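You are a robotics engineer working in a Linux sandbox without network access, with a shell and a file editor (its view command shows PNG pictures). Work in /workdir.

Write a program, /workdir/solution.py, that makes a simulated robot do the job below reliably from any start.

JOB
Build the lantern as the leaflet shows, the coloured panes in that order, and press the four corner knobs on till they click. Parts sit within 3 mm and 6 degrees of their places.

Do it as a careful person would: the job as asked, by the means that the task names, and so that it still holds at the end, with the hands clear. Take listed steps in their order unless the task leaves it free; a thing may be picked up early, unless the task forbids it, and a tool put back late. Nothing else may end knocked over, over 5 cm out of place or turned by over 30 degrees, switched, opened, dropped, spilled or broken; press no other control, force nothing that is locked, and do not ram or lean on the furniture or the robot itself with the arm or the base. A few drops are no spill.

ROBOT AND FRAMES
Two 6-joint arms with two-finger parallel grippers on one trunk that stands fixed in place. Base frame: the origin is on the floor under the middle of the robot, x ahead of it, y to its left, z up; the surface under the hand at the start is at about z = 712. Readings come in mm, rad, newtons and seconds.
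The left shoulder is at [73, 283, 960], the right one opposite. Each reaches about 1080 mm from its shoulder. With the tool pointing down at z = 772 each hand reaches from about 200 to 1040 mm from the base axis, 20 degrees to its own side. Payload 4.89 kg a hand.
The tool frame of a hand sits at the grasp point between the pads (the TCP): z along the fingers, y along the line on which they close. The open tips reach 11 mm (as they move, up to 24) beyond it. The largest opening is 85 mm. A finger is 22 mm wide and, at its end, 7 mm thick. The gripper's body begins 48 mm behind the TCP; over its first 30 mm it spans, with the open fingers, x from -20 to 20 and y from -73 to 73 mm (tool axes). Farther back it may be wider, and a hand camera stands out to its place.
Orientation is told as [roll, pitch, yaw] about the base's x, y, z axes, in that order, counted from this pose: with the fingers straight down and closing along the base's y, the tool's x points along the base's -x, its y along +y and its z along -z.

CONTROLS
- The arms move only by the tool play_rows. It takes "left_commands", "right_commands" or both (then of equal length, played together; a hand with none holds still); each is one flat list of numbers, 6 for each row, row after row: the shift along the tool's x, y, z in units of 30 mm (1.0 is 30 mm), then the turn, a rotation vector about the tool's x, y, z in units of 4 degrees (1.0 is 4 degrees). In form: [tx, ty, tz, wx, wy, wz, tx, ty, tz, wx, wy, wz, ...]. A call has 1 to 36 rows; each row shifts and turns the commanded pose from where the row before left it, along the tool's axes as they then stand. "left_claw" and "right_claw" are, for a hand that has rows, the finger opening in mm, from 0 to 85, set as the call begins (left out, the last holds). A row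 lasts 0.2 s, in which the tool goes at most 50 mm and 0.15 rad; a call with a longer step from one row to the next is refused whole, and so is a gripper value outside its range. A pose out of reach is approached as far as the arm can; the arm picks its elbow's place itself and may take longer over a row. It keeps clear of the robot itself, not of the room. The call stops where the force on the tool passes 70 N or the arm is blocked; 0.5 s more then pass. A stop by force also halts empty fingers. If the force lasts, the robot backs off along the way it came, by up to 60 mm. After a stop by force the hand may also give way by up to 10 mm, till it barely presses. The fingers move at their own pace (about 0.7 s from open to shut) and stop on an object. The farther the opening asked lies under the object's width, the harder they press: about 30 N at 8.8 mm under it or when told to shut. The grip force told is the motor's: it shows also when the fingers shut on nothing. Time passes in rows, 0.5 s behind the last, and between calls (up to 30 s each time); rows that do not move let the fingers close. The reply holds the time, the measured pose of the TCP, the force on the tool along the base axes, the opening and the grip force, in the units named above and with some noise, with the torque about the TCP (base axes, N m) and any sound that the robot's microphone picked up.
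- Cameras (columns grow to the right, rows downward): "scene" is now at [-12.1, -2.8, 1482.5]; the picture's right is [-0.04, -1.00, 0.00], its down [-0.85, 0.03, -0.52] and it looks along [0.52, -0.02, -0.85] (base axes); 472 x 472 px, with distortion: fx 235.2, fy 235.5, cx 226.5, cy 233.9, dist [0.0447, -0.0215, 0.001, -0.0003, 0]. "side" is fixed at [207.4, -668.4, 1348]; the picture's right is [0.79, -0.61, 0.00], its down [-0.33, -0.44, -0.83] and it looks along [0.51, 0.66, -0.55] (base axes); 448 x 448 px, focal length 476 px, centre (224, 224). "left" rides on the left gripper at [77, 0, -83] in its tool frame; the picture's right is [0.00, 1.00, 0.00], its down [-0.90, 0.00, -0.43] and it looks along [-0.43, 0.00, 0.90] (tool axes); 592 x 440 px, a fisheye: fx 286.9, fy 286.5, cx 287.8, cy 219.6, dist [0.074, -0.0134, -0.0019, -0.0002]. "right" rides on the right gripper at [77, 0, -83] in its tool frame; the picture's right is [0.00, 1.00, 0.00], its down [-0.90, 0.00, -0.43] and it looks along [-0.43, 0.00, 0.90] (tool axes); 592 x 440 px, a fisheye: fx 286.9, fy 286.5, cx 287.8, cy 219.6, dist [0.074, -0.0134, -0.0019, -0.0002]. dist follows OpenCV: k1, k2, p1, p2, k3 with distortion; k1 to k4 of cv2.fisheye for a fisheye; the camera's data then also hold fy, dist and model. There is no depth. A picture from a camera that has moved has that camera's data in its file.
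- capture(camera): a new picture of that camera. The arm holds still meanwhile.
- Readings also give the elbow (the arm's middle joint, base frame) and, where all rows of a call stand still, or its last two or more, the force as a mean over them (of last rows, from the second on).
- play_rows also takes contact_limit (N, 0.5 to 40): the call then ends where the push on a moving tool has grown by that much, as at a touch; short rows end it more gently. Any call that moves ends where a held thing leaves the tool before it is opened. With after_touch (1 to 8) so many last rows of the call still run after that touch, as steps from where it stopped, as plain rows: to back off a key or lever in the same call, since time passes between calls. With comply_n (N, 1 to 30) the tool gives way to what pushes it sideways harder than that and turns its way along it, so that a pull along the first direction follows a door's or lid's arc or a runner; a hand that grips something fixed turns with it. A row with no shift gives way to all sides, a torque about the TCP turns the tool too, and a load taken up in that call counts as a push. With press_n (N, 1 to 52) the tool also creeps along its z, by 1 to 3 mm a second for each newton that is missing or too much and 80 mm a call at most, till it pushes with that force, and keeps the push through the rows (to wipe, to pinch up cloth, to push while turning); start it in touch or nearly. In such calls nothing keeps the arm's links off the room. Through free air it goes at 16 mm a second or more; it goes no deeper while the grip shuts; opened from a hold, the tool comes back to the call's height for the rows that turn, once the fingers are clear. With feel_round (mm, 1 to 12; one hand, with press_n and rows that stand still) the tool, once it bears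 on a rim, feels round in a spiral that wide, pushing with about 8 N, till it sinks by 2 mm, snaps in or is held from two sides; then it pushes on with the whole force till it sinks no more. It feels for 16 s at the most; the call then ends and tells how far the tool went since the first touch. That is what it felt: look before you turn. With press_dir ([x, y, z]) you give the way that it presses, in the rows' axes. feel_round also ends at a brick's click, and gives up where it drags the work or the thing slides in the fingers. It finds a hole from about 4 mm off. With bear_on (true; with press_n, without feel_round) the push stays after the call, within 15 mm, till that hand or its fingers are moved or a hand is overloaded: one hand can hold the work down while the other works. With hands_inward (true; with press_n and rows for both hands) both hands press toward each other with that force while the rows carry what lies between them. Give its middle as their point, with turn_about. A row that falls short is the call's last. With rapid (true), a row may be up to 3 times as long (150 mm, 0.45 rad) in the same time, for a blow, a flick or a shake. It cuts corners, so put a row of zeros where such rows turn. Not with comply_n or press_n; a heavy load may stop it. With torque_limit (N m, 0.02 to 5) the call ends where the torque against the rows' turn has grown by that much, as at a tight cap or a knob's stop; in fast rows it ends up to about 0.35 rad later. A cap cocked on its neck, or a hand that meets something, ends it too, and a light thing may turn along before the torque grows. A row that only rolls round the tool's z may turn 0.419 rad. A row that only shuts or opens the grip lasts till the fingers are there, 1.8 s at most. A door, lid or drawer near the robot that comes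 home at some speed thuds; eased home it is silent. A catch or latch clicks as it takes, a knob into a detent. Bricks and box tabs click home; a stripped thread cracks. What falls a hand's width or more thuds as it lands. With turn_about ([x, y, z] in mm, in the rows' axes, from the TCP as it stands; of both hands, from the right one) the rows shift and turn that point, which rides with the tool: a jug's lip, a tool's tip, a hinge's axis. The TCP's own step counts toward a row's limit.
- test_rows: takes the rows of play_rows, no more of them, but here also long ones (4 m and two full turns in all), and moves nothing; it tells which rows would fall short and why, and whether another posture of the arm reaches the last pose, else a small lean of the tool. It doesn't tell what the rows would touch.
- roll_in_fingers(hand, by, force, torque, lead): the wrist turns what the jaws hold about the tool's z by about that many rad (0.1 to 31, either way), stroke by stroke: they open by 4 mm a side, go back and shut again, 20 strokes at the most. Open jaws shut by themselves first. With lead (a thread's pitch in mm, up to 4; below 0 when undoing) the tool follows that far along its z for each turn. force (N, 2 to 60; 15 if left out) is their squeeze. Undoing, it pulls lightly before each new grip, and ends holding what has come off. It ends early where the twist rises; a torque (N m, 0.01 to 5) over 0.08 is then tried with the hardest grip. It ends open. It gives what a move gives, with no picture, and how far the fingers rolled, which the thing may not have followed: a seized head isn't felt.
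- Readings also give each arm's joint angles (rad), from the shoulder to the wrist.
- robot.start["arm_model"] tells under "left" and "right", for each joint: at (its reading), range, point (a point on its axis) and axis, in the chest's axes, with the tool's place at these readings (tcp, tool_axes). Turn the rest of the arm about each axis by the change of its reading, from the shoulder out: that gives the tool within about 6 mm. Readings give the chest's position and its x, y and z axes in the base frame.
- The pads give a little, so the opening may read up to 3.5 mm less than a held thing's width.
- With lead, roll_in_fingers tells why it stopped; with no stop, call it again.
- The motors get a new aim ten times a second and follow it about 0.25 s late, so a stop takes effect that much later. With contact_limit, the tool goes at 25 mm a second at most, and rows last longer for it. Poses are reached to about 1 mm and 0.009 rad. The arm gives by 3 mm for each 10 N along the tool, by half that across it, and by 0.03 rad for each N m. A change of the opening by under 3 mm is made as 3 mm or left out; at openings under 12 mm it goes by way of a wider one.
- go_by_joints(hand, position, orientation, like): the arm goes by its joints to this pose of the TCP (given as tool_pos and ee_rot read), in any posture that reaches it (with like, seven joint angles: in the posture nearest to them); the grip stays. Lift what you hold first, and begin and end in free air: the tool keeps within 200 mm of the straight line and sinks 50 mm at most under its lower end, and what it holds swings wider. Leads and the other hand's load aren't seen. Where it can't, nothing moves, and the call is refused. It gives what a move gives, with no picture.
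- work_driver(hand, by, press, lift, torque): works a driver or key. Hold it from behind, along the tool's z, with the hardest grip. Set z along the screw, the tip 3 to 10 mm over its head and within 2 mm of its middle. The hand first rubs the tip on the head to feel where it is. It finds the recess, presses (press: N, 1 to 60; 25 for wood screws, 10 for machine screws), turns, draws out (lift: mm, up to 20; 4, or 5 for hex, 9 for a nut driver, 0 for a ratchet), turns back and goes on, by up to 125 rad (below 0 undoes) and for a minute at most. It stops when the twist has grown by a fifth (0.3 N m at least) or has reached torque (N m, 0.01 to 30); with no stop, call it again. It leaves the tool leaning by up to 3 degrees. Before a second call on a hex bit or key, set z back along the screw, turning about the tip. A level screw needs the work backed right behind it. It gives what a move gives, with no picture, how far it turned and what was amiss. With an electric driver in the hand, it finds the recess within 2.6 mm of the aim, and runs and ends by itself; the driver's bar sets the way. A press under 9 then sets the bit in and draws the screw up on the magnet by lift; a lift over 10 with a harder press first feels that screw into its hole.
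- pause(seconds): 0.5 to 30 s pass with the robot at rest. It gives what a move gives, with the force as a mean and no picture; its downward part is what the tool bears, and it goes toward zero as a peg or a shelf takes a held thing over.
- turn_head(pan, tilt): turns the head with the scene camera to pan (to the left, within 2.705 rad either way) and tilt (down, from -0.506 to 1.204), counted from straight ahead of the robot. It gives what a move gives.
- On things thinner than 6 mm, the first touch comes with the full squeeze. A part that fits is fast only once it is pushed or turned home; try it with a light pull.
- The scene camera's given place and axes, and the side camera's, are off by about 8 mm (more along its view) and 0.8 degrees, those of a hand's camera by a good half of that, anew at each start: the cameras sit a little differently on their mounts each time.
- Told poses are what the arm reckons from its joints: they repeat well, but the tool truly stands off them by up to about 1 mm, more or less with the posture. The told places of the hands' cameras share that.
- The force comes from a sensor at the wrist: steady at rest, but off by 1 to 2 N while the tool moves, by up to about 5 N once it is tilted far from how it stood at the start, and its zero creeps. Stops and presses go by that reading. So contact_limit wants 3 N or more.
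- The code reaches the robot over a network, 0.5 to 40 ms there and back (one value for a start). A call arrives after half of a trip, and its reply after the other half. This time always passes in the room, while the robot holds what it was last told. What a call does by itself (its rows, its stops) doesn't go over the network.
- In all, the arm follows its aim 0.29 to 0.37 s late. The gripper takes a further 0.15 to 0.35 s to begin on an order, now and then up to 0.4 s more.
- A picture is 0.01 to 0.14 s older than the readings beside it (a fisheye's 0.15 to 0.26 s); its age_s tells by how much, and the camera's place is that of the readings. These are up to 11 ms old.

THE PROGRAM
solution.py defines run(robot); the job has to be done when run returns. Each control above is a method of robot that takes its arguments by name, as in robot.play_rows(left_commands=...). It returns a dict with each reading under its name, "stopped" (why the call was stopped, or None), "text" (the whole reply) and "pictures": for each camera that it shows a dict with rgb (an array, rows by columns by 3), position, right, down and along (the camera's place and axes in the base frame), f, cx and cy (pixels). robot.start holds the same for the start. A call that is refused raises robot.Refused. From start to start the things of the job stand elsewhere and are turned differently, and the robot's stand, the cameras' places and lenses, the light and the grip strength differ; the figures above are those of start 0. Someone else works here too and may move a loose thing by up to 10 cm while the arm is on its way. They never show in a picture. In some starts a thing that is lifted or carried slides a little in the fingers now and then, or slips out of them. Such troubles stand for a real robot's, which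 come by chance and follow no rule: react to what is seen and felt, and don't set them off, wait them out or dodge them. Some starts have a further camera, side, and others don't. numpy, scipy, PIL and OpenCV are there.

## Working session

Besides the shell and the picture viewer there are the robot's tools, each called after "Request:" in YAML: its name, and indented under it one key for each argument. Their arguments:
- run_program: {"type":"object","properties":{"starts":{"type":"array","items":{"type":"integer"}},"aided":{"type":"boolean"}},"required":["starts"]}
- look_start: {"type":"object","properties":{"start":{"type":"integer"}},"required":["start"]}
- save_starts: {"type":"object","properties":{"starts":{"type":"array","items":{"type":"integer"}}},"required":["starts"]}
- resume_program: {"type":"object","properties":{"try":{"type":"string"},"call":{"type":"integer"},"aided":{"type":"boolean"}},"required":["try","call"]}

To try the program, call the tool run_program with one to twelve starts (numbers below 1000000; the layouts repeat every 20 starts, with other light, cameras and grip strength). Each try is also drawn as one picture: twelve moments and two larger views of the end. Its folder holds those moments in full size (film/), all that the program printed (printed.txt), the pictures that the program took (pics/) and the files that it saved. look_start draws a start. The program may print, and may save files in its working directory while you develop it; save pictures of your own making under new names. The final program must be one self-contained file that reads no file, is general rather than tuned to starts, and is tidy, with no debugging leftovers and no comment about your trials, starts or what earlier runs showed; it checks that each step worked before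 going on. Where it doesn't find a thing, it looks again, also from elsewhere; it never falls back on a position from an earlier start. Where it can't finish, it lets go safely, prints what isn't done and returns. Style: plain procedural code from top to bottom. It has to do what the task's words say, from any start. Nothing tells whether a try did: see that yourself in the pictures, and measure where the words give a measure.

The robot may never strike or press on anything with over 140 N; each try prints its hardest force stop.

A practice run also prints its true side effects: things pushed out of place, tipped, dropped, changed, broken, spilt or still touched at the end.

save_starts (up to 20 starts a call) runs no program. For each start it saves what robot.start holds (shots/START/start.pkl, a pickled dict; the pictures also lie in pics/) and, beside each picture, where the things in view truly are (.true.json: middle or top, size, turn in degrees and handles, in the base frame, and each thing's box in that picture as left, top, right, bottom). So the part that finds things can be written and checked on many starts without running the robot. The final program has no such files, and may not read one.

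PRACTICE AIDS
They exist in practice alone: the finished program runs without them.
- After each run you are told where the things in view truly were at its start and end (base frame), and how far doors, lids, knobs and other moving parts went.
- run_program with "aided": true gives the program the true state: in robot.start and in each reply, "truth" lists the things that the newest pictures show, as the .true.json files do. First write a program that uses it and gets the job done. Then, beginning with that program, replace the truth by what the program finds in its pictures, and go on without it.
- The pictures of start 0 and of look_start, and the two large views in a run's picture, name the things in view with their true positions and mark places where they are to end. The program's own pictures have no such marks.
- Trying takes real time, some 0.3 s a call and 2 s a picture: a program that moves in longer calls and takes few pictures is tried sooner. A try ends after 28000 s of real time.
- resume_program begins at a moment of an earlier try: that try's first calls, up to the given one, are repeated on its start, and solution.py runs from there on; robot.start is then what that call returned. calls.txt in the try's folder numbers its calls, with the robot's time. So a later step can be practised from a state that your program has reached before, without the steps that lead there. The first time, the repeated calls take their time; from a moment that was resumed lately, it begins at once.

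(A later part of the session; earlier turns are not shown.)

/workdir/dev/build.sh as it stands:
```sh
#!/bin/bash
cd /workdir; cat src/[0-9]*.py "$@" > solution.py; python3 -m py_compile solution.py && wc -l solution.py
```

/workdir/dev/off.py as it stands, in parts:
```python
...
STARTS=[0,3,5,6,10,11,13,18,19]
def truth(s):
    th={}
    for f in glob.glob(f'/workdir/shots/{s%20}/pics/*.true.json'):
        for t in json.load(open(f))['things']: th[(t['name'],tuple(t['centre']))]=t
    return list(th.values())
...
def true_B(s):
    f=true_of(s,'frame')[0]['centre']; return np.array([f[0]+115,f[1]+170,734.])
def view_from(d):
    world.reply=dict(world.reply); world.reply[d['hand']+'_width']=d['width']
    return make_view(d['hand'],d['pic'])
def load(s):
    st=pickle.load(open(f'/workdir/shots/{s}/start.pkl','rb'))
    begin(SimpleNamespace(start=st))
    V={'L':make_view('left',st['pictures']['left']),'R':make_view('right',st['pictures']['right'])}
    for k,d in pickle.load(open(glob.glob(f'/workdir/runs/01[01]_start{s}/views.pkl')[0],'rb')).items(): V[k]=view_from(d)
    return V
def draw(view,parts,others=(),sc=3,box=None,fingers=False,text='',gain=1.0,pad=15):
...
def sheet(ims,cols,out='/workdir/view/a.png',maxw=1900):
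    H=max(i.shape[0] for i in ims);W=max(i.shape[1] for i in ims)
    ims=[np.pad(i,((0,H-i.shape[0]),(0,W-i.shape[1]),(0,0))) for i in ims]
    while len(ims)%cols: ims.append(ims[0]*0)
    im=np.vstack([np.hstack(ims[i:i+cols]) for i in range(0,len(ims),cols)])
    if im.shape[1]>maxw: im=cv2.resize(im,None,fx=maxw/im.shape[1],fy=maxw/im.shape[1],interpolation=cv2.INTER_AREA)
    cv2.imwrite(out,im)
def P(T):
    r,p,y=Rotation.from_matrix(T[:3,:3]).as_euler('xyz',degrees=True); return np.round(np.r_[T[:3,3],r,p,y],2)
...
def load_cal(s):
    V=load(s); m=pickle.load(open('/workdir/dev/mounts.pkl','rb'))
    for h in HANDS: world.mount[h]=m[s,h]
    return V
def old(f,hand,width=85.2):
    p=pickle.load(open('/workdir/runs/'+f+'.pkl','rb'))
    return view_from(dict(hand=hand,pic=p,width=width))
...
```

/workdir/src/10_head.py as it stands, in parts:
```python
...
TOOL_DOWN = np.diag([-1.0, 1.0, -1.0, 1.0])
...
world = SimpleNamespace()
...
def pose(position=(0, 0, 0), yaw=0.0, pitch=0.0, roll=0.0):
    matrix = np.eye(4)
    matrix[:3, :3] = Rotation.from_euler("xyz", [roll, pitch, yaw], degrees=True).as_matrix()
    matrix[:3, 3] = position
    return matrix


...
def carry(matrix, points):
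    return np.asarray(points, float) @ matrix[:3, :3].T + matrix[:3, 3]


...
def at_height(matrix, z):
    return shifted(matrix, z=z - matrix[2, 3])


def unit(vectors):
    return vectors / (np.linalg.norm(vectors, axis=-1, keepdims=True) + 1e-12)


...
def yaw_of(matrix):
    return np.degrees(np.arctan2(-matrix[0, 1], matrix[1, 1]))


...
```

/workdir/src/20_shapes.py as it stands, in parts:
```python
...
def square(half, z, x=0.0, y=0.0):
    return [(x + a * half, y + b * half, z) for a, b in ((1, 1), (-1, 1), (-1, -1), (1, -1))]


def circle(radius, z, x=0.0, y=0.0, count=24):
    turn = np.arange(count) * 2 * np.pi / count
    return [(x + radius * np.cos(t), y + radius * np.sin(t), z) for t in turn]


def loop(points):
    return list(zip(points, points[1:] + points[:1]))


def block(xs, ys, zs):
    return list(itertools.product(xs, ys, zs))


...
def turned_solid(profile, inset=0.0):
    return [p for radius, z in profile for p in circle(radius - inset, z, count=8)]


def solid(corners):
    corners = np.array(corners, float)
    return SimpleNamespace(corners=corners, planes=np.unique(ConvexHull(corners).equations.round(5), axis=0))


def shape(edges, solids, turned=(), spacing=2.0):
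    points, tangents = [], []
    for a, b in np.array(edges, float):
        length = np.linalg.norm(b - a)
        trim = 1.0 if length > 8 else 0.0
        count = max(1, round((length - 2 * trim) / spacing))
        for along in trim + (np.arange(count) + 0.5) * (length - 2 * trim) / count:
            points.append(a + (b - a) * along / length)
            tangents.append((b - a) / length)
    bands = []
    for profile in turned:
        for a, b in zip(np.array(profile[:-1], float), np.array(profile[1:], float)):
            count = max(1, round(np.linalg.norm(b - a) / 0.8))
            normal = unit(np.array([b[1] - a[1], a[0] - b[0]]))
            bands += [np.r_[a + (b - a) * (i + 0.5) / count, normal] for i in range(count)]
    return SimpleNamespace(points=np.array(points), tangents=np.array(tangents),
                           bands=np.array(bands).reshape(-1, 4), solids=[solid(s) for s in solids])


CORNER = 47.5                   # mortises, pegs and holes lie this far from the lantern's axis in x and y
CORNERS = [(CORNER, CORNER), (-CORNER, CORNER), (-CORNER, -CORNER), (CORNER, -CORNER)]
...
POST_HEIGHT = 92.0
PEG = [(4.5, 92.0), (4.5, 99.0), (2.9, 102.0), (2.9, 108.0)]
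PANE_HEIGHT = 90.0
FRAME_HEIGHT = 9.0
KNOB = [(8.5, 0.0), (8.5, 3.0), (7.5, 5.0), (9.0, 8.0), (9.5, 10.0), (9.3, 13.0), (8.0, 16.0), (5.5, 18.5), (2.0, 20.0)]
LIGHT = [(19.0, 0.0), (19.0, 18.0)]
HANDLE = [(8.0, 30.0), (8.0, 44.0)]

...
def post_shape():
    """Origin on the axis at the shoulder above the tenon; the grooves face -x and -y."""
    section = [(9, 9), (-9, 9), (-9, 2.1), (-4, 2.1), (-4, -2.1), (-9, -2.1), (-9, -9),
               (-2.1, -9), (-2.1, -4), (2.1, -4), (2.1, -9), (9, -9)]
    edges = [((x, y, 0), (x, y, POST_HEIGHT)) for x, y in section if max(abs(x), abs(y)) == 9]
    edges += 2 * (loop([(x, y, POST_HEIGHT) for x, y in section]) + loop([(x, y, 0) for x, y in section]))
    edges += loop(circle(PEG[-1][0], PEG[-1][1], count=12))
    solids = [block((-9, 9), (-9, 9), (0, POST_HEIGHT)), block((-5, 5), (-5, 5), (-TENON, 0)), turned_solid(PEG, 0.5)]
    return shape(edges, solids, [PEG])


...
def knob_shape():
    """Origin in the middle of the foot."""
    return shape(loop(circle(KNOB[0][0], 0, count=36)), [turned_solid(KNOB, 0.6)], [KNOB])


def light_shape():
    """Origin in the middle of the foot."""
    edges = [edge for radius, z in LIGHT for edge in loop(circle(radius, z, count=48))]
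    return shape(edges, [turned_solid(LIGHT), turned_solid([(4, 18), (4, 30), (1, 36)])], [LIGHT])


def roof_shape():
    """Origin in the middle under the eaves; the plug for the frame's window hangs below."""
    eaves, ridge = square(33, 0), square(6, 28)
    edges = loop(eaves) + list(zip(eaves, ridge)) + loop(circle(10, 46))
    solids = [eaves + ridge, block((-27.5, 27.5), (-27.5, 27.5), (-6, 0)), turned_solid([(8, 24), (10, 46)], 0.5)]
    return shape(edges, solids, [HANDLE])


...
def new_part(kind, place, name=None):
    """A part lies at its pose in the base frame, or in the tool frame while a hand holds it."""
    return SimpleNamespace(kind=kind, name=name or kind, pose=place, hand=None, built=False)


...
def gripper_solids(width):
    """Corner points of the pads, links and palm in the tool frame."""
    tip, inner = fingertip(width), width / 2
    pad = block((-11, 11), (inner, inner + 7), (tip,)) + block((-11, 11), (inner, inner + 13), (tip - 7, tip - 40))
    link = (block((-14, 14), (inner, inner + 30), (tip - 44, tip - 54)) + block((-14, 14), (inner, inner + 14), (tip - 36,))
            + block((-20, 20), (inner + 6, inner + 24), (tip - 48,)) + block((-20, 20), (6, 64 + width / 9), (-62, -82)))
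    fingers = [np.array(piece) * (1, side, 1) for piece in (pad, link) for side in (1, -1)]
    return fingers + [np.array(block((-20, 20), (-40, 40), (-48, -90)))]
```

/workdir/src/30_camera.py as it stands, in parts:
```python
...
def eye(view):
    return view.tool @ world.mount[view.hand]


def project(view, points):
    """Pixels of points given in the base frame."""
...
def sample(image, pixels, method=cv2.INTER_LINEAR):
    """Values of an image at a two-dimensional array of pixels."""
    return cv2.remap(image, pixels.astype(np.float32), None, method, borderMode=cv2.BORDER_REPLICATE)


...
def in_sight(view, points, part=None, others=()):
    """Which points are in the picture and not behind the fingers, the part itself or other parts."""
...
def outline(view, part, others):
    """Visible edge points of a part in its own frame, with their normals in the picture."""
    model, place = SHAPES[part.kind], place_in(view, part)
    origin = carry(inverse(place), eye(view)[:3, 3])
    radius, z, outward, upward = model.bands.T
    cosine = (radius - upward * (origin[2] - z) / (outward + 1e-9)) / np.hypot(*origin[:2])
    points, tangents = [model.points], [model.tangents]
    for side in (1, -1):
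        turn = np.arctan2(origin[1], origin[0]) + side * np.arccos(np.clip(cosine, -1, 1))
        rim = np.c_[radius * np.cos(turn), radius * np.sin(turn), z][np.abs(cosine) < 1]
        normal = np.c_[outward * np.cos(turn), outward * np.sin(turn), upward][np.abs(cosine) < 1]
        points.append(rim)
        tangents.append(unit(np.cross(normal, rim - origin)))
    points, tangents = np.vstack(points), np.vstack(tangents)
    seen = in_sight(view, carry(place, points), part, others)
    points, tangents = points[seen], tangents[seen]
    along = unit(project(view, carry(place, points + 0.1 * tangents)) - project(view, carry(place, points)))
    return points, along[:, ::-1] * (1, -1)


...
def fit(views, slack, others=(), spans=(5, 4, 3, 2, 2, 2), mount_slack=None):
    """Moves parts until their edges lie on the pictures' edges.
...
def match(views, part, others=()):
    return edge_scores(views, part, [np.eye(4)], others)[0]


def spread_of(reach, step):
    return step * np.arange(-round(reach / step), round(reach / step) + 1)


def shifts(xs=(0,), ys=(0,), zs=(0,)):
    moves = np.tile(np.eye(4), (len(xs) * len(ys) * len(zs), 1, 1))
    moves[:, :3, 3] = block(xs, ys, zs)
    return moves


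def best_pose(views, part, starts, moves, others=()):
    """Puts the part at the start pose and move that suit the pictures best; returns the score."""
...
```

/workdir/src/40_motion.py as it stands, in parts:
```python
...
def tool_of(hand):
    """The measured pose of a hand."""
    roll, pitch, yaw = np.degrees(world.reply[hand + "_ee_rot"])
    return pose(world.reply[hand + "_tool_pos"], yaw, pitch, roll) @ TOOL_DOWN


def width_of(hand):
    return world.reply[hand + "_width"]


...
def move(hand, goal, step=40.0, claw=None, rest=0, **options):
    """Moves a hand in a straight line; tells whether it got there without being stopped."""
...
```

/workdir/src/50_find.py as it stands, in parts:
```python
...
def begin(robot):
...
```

```bash
cd /workdir/dev && cat > o2.py <<'EOF'
from off import *
V=load_cal(0)
def tr(f,name):
    p=pickle.load(open('/workdir/runs/'+f+'.pkl','rb'))
    t=[t for t in p['truth'] if name in t['name']]
    c=np.array(p['position']); return min(t,key=lambda t:np.linalg.norm(t['centre']-c))
ims=[]
for name,kind,h,dz,sc in(('knob','knob','right',-10,7),('light','light','right',-18,3.5),('roof','roof','left',-20,2.6)):
    for suf in 'ab':
        f=f'007_start0/{name}_{suf}'; v=old(f,h); t=tr(f,name); print(t)
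        p=new_part(kind,pose(np.array(t['centre'])+[0,0,dz]))
        s=best_pose([v],p,[p.pose@pose(yaw=y) for y in (range(0,90,3) if kind=='roof' else [0])],shifts(spread_of(3,1),spread_of(3,1),spread_of(3,1)))
        fit([v],[(p,pose(np.array(t['centre'])+[0,0,dz],yaw=yaw_of(p.pose)),(1,1,1,5,5,5))])
        print(name,P(p.pose),s,match([v],p))
        ims.append(draw(v,[p],sc=sc,text=name+suf,gain=1.5,pad=12))
sheet([ims[i] for i in(0,2,4,1,3,5)],3)
EOF
python3 o2.py
```

```text
{'name': 'corner knob', 'centre': [561.0, 40.0, 1024.0], 'size': [19.0, 19.0, 20.0], 'yaw': -77.0, 'tilt': 5, 'foot_top_z': [1013.0, 1034.0]}
knob [ 560.88   39.71 1014.32   -1.22    1.87   -0.02] 0.5679383897305775 0.5553128606367507
{'name': 'corner knob', 'centre': [560.0, 60.0, 1093.0], 'size': [19.0, 19.0, 20.0], 'yaw': -77.0, 'tilt': 5, 'foot_top_z': [1082.0, 1104.0]}
knob [ 559.84   59.2  1083.48    1.68    1.9     0.03] 0.6120057789489806 0.5770329903209004
{'name': 'battery tea light', 'centre': [560.0, 40.0, 1027.0], 'size': [38.0, 38.0, 36.0], 'yaw': -168.0, 'tilt': 21, 'foot_top_z': [1003.0, 1052.0]}
light [ 562.16   39.29 1010.46    2.07    2.52    0.05] 0.2342881326620342 0.1389101414972081
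{'name': 'battery tea light', 'centre': [560.0, 61.0, 1097.0], 'size': [38.0, 38.0, 36.0], 'yaw': -168.0, 'tilt': 21, 'foot_top_z': [1072.0, 1122.0]}
light [ 561.67   59.45 1079.84   -0.57    2.91   -0.02] 0.5436031279466651 0.4360982988306235
{'name': 'copper lantern roof', 'centre': [558.0, -60.0, 1018.0], 'size': [66.0, 66.0, 52.0], 'yaw': -124.0, 'tilt': 0, 'foot_top_z': [991.0, 1044.0]}
roof [557.47 -59.81 998.07  -0.95  -0.64  55.62] 0.6523928544100832 0.6546730533051732
{'name': 'copper lantern roof', 'centre': [558.0, -80.0, 1088.0], 'size': [66.0, 66.0, 52.0], 'yaw': -124.0, 'tilt': 0, 'foot_top_z': [1062.0, 1115.0]}
roof [ 558.1   -79.6  1068.55   -1.6     0.54   55.83] 0.8564986268940196 0.8625077704249977
```

View /workdir/view/a.png

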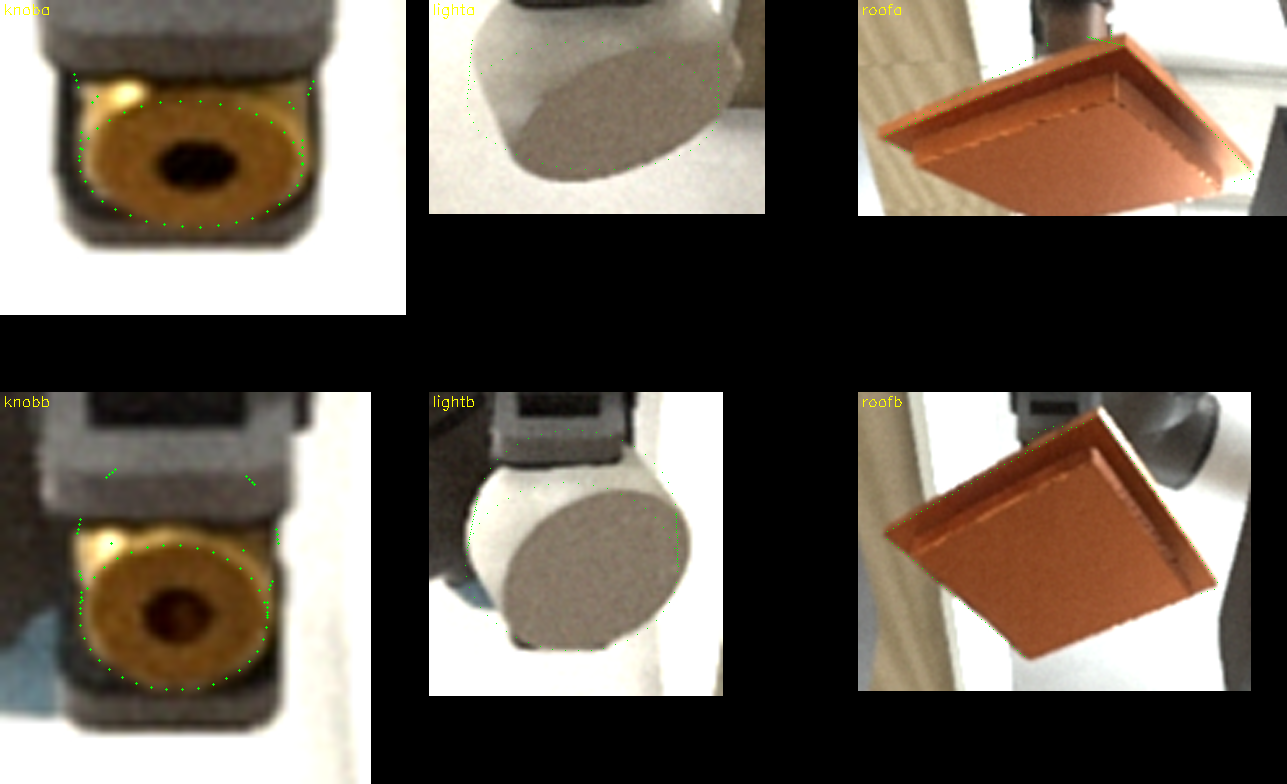

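```bash
cd /workdir/dev && cat > o3.py <<'EOF'
from off import *
V=load_cal(0)
ims=[]
for fs,kind,h,c,yaw,sc,tl in((['003_start0/k0','003_start0/k1'],'knob','left',(570,167,718),0,9,1),(['003_start0/r0','003_start0/r1'],'roof','right',(627,-359,724),-115,3,1),(['003_start0/t0'],'light','right',(519,-17,718),0,5,20)):
    vs=[old(f,h) for f in fs]
    p=new_part(kind,pose(c,yaw=yaw))
    s=best_pose(vs,p,[p.pose@pose(pitch=a) for a in ([-21] if kind=='light' else [0])],shifts(spread_of(8,1),spread_of(3,1),spread_of(2,1)))
    fit(vs,[(p,p.pose,(3,3,2,tl,tl,5))])
    print(kind,P(p.pose),s,match(vs,p))
    ims+=[draw(v,[p],sc=sc,text=kind,gain=1.5,pad=12) for v in vs]
    if kind=='knob':
        for v in vs:
            a=np.arange(-14,14,.06);z=np.arange(24,-6,-.06)
            d=unit((p.pose[:3,3]-eye(v)[:3,3])*[1,1,0]);r=np.array([d[1],-d[0],0])
            im=sample(v.image,project(v,p.pose[:3,3]+a[None,:,None]*r+z[:,None,None]*[0,0,1.]),cv2.INTER_CUBIC)
            ims.append(np.clip(im[:,:,::-1]*1.5,0,255).astype(np.uint8))
sheet(ims,4)
EOF
python3 o3.py
```

```text
knob [570.89 166.15 716.38  -0.04   0.12  -0.  ] 0.6268752269402363 0.6271424383074942
roof [ 627.54 -360.27  725.81    1.08    0.42 -115.17] 0.5606224680252421 0.5857500816409991
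light [526.42 -17.38 717.54  -2.66 -26.07   0.13] 0.9498637633529954 0.9797537997713208
```

View /workdir/view/a.png

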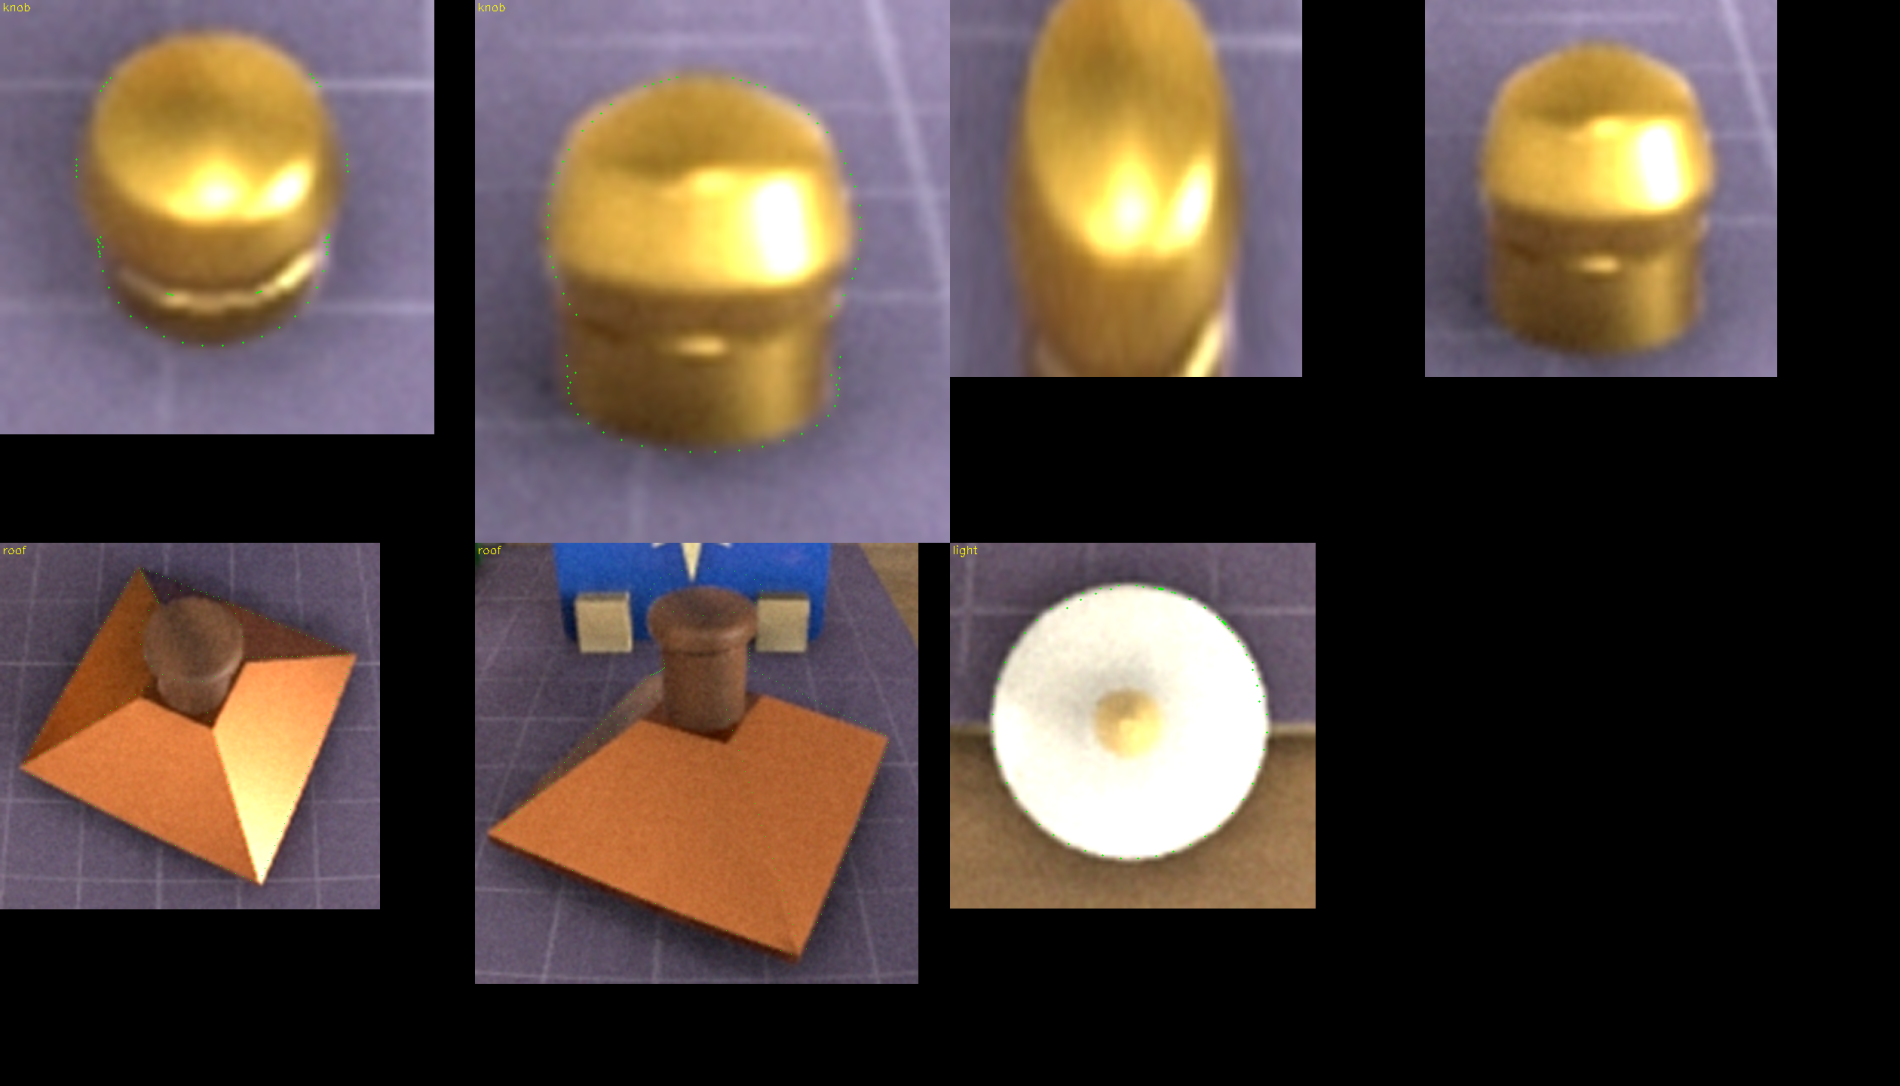

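```bash
cd /workdir && cat > dev/devlib.py <<'EOF'
import pickle
SHOTS={}
def shot(h,name):
    r=world.robot.capture(camera=h); SHOTS[name]=dict(hand=h,pic=dict(r['pictures'][h]),width=width_of(h),tool=tool_of(h),truth=r.get('truth'))
    pickle.dump(SHOTS,open('views.pkl','wb'))
EOF
cat > dev/col2.py <<'EOF'
def run(robot):
    begin(robot)
    def side(h,c,name,ds,z=762):
        for i,(dx,zz,pt) in enumerate(ds):
            if i==0: move(h,pose((c[0]+dx,c[1],900),pitch=pt)@TOOL_DOWN)
            print(move(h,pose((c[0]+dx,c[1],zz),pitch=pt)@TOOL_DOWN,rest=1,contact_limit=8)); shot(h,f'{name}{i}')
        move(h,at_height(world.aim[h],920))
    side('left',(545,171),'knob',[(45,790,-55),(55,760,-55),(30,760,-55)])
    side('left',(478,38),'light',[(30,790,-55),(35,760,-55)])
    move('left',pose((500,400,1000))@TOOL_DOWN)
    side('right',(593,-485),'roof',[(10,800,-55),(0,765,-55)])
    side('left',(650,230),'post',[(-20,880,-55),(5,860,-50)])
EOF
dev/build.sh dev/devlib.py dev/col2.py
```

```text
571 solution.py
```

Request:
run_program:
  starts: [18]
  aided: true

```text
start 18: the program ran to its end; ended at 45 s after 27 calls; force stops 0; side effects: none; picture: runs/012_start18/film.png
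truly, at the start (base frame, mm): grooved lantern post middle [725.0, 230.0, 778.0], turned -90.0 degrees; grooved lantern post middle [725.0, 160.0, 778.0], turned -90.0 degrees; grooved lantern post middle [650.0, 230.0, 778.0], turned 0.0 degrees; grooved lantern post middle [650.0, 160.0, 778.0], turned 0.0 degrees; red resin pane middle [729.0, -405.0, 763.0], turned -90.0 degrees; yellow resin pane middle [659.0, -270.0, 763.0], turned -90.0 degrees; green resin pane middle [729.0, -270.0, 763.0], turned -90.0 degrees; blue resin pane middle [659.0, -405.0, 763.0], turned -90.0 degrees; battery tea light middle [478.0, 38.0, 736.0], turned 151.0 degrees; lantern top frame middle [540.0, -270.0, 730.0], turned -90.0 degrees; copper lantern roof middle [593.0, -485.0, 744.0], turned -152.0 degrees; corner knob middle [605.0, 166.0, 728.0], turned 102.0 degrees; corner knob middle [545.0, 171.0, 728.0], turned -66.0 degrees; corner knob middle [574.0, 71.0, 728.0], turned -151.0 degrees; corner knob middle [732.0, -190.0, 728.0], turned -158.0 degrees; lantern project board middle [615.0, -100.0, 724.0], turned -90.0 degrees
truly, at the end (base frame, mm): grooved lantern post middle [725.0, 230.0, 778.0], turned -90.0 degrees; grooved lantern post middle [725.0, 160.0, 778.0], turned -90.0 degrees; grooved lantern post middle [650.0, 230.0, 778.0], turned 0.0 degrees; grooved lantern post middle [650.0, 160.0, 778.0], turned 0.0 degrees; red resin pane middle [729.0, -405.0, 763.0], turned -90.0 degrees; yellow resin pane middle [659.0, -270.0, 763.0], turned -90.0 degrees; green resin pane middle [729.0, -270.0, 763.0], turned -90.0 degrees; blue resin pane middle [659.0, -405.0, 763.0], turned -90.0 degrees; battery tea light middle [478.0, 38.0, 736.0], turned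 151.0 degrees; lantern top frame middle [540.0, -270.0, 730.0], turned -90.0 degrees; copper lantern roof middle [593.0, -485.0, 744.0], turned -152.0 degrees; corner knob middle [605.0, 166.0, 728.0], turned 102.0 degrees; corner knob middle [545.0, 171.0, 728.0], turned -66.0 degrees; corner knob middle [574.0, 71.0, 728.0], turned -151.0 degrees; corner knob middle [732.0, -190.0, 728.0], turned -158.0 degrees; felt pen middle [963.0, 186.0, 1010.0], turned -100.0 degrees
truly, parts that move: middle desk unit top drawer slides from 0 (shut) to 313 (open) mm: 0 at the start, 0 to 0 on the way, 0 at the end
True
True
True
True
True
True
True
True
True
```

```bash
cd /workdir/dev && cat > o4.py <<'EOF'
from off import *
V=load_cal(18)
S={k:view_from(d) for k,d in pickle.load(open('/workdir/runs/012_start18/views.pkl','rb')).items()}
def side(v,c,w,z0,z1,res,tick):
    c=np.array(c,float);a=np.arange(-w,w,res);z=np.arange(z1,z0,-res)
    d=unit((c-eye(v)[:3,3])*[1,1,0]);r=np.array([d[1],-d[0],0])
    im=sample(v.image,project(v,c+a[None,:,None]*r+z[:,None,None]*[0,0,1.]),cv2.INTER_CUBIC)
    im=np.ascontiguousarray(np.clip(im[:,:,::-1]*1.3,0,255).astype(np.uint8))
    for x in np.arange(-(w//tick)*tick,w,tick):
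        for y in np.arange((z0//tick+1)*tick,z1,tick):
            cv2.circle(im,(int(round((x+w)/res)),int(round((z1-y)/res))),2 if (x==0 or y%(5*tick)==0) else 1,(255,255,0),-1)
    el=np.degrees(np.arcsin(unit(eye(v)[:3,3]-c-[0,0,(z0+z1)/2])[2]))
    cv2.putText(im,f'el {el:.0f} tick {tick}',(3,14),0,.5,(0,255,255),1)
    return im
sheet([side(S['knob1'],(545,171,718),12,-4,24,.045,2),side(S['light1'],(478,38,718),24,-8,40,.08,2),side(S['roof1'],(593,-485,718),30,-4,58,.1,2),side(S['post1'],(650,230,822),12,-4,20,.04,1)],2)
EOF
python3 o4.py
```

```text
(no output)
```

View /workdir/view/a.png

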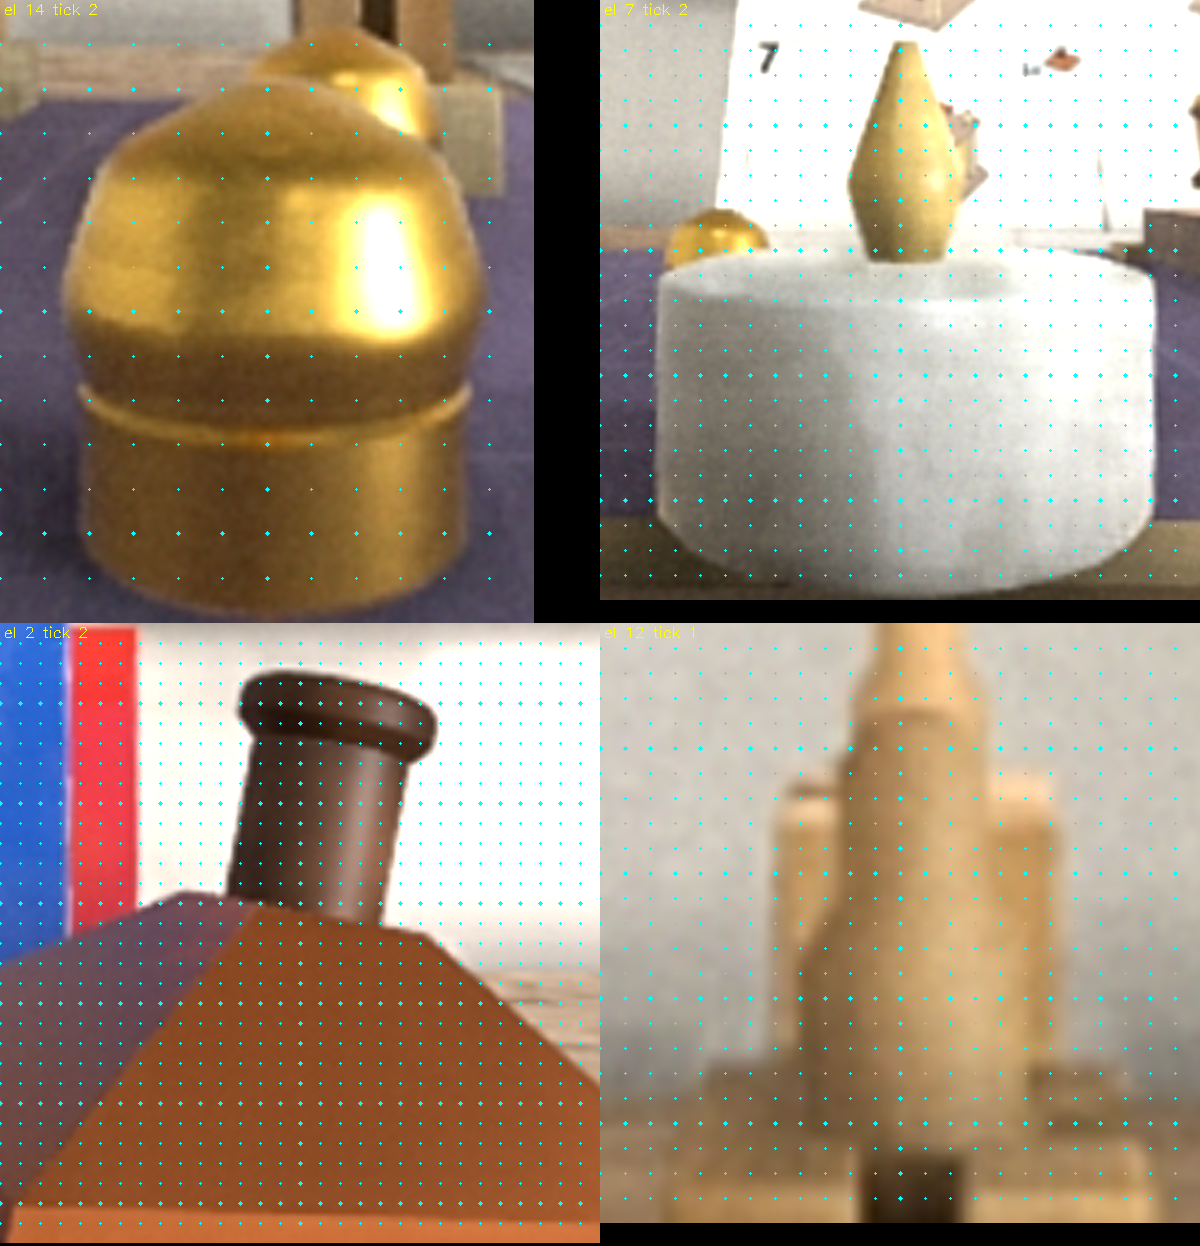

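```bash
cd /workdir && python3 - <<'EOF'
s=open('src/20_shapes.py').read()
a=s.index('def shape(edges');b=s.index('CORNER = 47.5')
s=s[:a]+'''def turned_edges(profile, count=32):
    """The facet edges of a turned surface, each with the normals of the two facets that meet at it."""
    rings = np.array([circle(max(radius, 1e-3), z, count=count) for radius, z in [(0, profile[0][1]), *profile, (0, profile[-1][1])]])
    ahead = np.roll(rings, -1, axis=1)
    normals = unit(np.cross(ahead[1:] - rings[:-1], rings[1:] - ahead[:-1]))
    edges = []
    for i, j in itertools.product(range(1, len(rings) - 1), range(count)):
        edges.append((rings[i, j], ahead[i, j], normals[i - 1, j], normals[i, j]))
        if i < len(rings) - 2:
            edges.append((rings[i, j], rings[i + 1, j], normals[i, j - 1], normals[i, j]))
    return edges


def shape(sharp, solids, turned=()):
    """Samples the edges. One shows where just one of its two facets faces the eye: a sharp one always."""
    anyway = np.array([0.3, 0.5, 0.8])
    edges = [(a, b, anyway, -anyway, 2.0) for a, b in np.array(sharp, float)]
    edges += [(*edge, 0.7) for profile in turned for edge in turned_edges(profile)]
    samples = []
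    for a, b, one, other, spacing in edges:
        length = np.linalg.norm(b - a)
        trim = 1.0 if length > 8 else 0.0
        count = max(1, round((length - 2 * trim) / spacing))
        for along in trim + (np.arange(count) + 0.5) * (length - 2 * trim) / count:
            samples.append((a + (b - a) * along / length, (b - a) / length, one, other))
    samples = np.array(samples)
    return SimpleNamespace(points=samples[:, 0], tangents=samples[:, 1], facets=samples[:, 2:], solids=[solid(s) for s in solids])


'''+s[b:]
s=s.replace("PEG = [(4.5, 92.0), (4.5, 99.0), (2.9, 102.0), (2.9, 108.0)]","PEG = [(4.5, 92.0), (4.5, 98.5), (2.9, 101.7), (2.9, 107.2), (2.3, 108.0)]")
s=s.replace("KNOB = [(8.5, 0.0), (8.5, 3.0), (7.5, 5.0), (9.0, 8.0), (9.5, 10.0), (9.3, 13.0), (8.0, 16.0), (5.5, 18.5), (2.0, 20.0)]","KNOB = [(8.6, 0.0), (8.6, 6.5), (9.5, 10.5), (7.7, 16.3), (1.8, 20.0)]")
s=s.replace("LIGHT = [(19.0, 0.0), (19.0, 18.0)]\nHANDLE = [(8.0, 30.0), (8.0, 44.0)]","LIGHT = [(19.0, 0.0), (19.0, 18.0), (17.8, 19.0)]\nFLAME = [(3.2, 19.0), (4.4, 25.0), (1.0, 36.0)]\nHANDLE = [(8.0, 23.0), (8.0, 40.0), (10.0, 42.0), (10.0, 44.0), (8.5, 46.0)]")
s=s.replace("    edges += loop(circle(PEG[-1][0], PEG[-1][1], count=12))\n","")
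s=s.replace("turned_solid(PEG, 0.5)]","turned_solid(PEG[:2], 0.2),\n              turned_solid(PEG[2:], 0.2)]")
s=s.replace("return shape(loop(circle(KNOB[0][0], 0, count=36)), [turned_solid(KNOB, 0.6)], [KNOB])","return shape([], [turned_solid(KNOB[:2], 0.2), turned_solid(KNOB[1:], 0.2)], [KNOB])")
s=s.replace("""    edges = [edge for radius, z in LIGHT for edge in loop(circle(radius, z, count=48))]
    return shape(edges, [turned_solid(LIGHT), turned_solid([(4, 18), (4, 30), (1, 36)])], [LIGHT])""","""    return shape([], [turned_solid(LIGHT, 0.2), turned_solid(FLAME, 0.2)], [LIGHT, FLAME, FLAME])""")
s=s.replace("""    eaves, ridge = square(33, 0), square(6, 28)
    edges = loop(eaves) + list(zip(eaves, ridge)) + loop(circle(10, 46))
    solids = [eaves + ridge, block((-27.5, 27.5), (-27.5, 27.5), (-6, 0)), turned_solid([(8, 24), (10, 46)], 0.5)]""","""    eaves, ridge = square(33, 2), square(9, 23)
    edges = loop(eaves) + list(zip(eaves, ridge)) + loop(ridge)
    solids = [square(33, 0) + eaves + ridge, block((-27.5, 27.5), (-27.5, 27.5), (-PLUG, 0)),
              turned_solid(HANDLE[:2], 0.2), turned_solid(HANDLE[1:], 0.2)]""")
s=s.replace("FRAME_HEIGHT = 9.0\n","FRAME_HEIGHT = 9.0\nPLUG = 6.0\n")
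s=s.replace("circle(radius - inset, z, count=8)","circle(radius - inset, z, count=12)")
s=s.replace("block((-20, 20), (-40, 40), (-48, -90))","block((-20, 20), (-40, 40), (-54, -90))")
open('src/20_shapes.py','w').write(s)
s=open('src/30_camera.py').read()
a=s.index("    radius, z, outward, upward = model.bands.T");b=s.index("    seen = in_sight(view, carry(place, points), part, others)")
s=s[:a]+"""    shows = np.einsum("nfk,nk->nf", model.facets, origin - model.points).prod(axis=1) < 0
    points, tangents = model.points[shows], model.tangents[shows]
"""+s[b:]
open('src/30_camera.py','w').write(s)
EOF
cd dev && cat > o5.py <<'EOF'
from off import *
import matplotlib; matplotlib.use('Agg'); import matplotlib.pyplot as plt
EOF
python3 o5.py 2>&1 | tail -1
cat > o5.py <<'EOF'
from off import *
def board_colour(rgb):
    r,g,b=np.moveaxis(rgb.astype(np.float32)+1,-1,0)
    m=(b>1.15*g)&(r>0.98*g)&(r<1.45*g)&(b<1.75*g)&(b>0.95*r)&(g>20)
    return np.median(rgb[m],axis=0),m.mean()
C={}
for s in STARTS:
    V=load_cal(s);B=true_B(s)
    pts={}
    def add(k,p): pts.setdefault(k,[]).extend(p)
    add('base',[B+[x,y,0] for x in range(-35,36,7) for y in (-35,30,35,-30)])
    add('board',[B+[x,y,-16] for x in (-120,-100,-80) for y in (-60,0,60,120,180,240)])
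    add('table',[B+[x,y,-22] for x in (-250,-240) for y in range(-400,400,40)]+[B+[x,440,-22] for x in range(-200,200,20)])
    for t in truth(s):
        c=np.array(t['centre'])
        if 'post' in t['name']: add('post',[c+[0,y,z] for y in(-5,5) for z in range(-20,45,10)])
        if 'pane' in t['name']: add(t['name'].split()[0],[c+[0,y,z] for y in(-30,-25,25,30) for z in range(-20,40,15)])
        if 'knob' in t['name']: add('knob',[c+[x,y,1] for x in(-4,0,4) for y in (-4,0,4)])
        if 'light' in t['name']: add('light',[c+[x,y,-4] for x in(-10,10) for y in (-10,0,10)])
        if 'roof' in t['name']: add('roof',[c+[x,y,-10] for x,y in((-20,0),(0,20),(0,-20),(-14,14),(-14,-14))])
        if 'frame' in t['name']: add('frame',[c+[x,y,4] for x in range(-35,36,7) for y in (-40,40)])
    o=[]
    for k in('s0','s1','s2','s3','left0','right0'):
        v=V[k];bc,fr=board_colour(v.rgb);o.append(str(bc.astype(int)))
        im=cv2.GaussianBlur(v.image,(0,0),1)
        for n,p in pts.items():
            p=np.array(p);p=p[in_sight(v,p)&(np.linalg.norm(p-eye(v)[:3,3],axis=1)<450)]
            if len(p):
                c=np.log((sample(im,project(v,p)[None])[0]+4)/(bc+4))
                C.setdefault(n,[]).extend(np.c_[c[:,0]-c[:,1],c[:,2]-c[:,1],c[:,1]])
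    print(s,*o)
for n,c in C.items():
    c=np.array(c);print(f'{n:7s}',len(c),*[np.percentile(c[:,i],[5,25,50,75,95]) for i in range(3)])
im=np.full((900,900,3),255,np.uint8)
col=dict(base=(40,60,130),board=(150,60,130),table=(120,120,120),post=(120,200,230),red=(0,0,255),green=(0,180,0),blue=(255,0,0),yellow=(0,230,230),knob=(0,120,150),light=(255,200,0),roof=(0,120,255),frame=(0,0,0))
for n,c in C.items():
    for a,b,_ in c: cv2.circle(im,(int(400+a*300),int(250-b*300)),1,col[n],-1)
for a in np.arange(-1,1.6,.5): cv2.line(im,(int(400+a*300),0),(int(400+a*300),900),(200,200,200));cv2.line(im,(0,int(250+a*300)),(900,int(250+a*300)),(200,200,200))
cv2.imwrite('../view/a.png',im)
EOF
python3 o5.py
```

```text
ModuleNotFoundError: No module named 'matplotlib'
0 [80 69 84] [ 92  83 103] [85 76 96] [78 67 81] [ 93  84 105] [83 71 86]
3 [101  87 110] [89 78 97] [ 93  82 101] [111  96 119] [89 79 97] [116 101 125]
5 [111  95 117] [ 92  83 103] [103  93 115] [112  96 117] [ 93  83 103] [103  88 108]
6 [ 99  90 115] [108  94 117] [107  93 115] [ 94  86 109] [ 94  81 101] [ 92  84 108]
10 [83 74 93] [ 97  86 109] [85 75 95] [83 74 93] [84 74 94] [85 76 95]
11 [73 66 84] [91 78 95] [90 76 93] [77 69 88] [ 96  82 100] [74 67 85]
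13 [111  95 116] [99 83 98] [99 83 98] [120 102 124] [98 83 99] [127 108 130]
18 [80 67 81] [76 67 84] [82 73 90] [88 74 89] [86 76 95] [74 61 74]
19 [75 65 80] [92 81 97] [85 75 90] [75 65 80] [84 74 89] [78 68 83]
base    1770 [0.21 0.22 0.23 0.24 0.26] [-0.58 -0.55 -0.54 -0.52 -0.5 ] [-0.18 -0.09  0.    0.07  0.15]
board   748 [-0.03 -0.02 -0.01 -0.01  0.  ] [-0.05 -0.03 -0.02 -0.01  0.01] [-0.06  0.04  0.09  0.14  0.23]
table   592 [0.06 0.08 0.09 0.1  0.11] [-0.56 -0.54 -0.52 -0.5  -0.48] [0.03 0.19 0.32 0.42 0.52]
red     402 [0.58 0.97 1.05 1.11 1.17] [-0.47 -0.38 -0.27 -0.21 -0.06] [-0.52 -0.45 -0.38 -0.3   0.09]
yellow  607 [0.09 0.1  0.11 0.11 0.12] [-1.7  -1.57 -1.44 -1.31 -1.14] [0.54 0.62 0.7  0.75 0.8 ]
green   486 [-1.05 -1.   -0.92 -0.76 -0.6 ] [-0.91 -0.86 -0.83 -0.81 -0.73] [0.02 0.28 0.42 0.52 0.61]
blue    336 [-0.73 -0.65 -0.52 -0.38 -0.26] [0.22 0.34 0.41 0.45 0.48] [-0.08  0.04  0.1   0.15  0.26]
light   220 [-0.13 -0.12 -0.11 -0.1  -0.09] [-0.31 -0.28 -0.27 -0.26 -0.23] [0.72 0.82 0.92 0.97 1.04]
frame   861 [0.08 0.16 0.18 0.21 0.23] [-0.52 -0.49 -0.45 -0.41 -0.34] [-0.19 -0.07  0.02  0.11  0.21]
roof    71 [0.02 0.24 0.38 0.42 0.5 ] [-0.9  -0.81 -0.76 -0.59 -0.41] [-0.23 -0.03  0.12  0.34  0.95]
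post    1603 [0.09 0.1  0.12 0.14 0.19] [-0.73 -0.67 -0.63 -0.61 -0.58] [-0.02  0.22  0.39  0.51  0.62]
knob    1083 [0.01 0.07 0.12 0.16 0.19] [-1.17 -1.07 -0.96 -0.85 -0.69] [-0.05  0.18  0.37  0.6   0.83]
```

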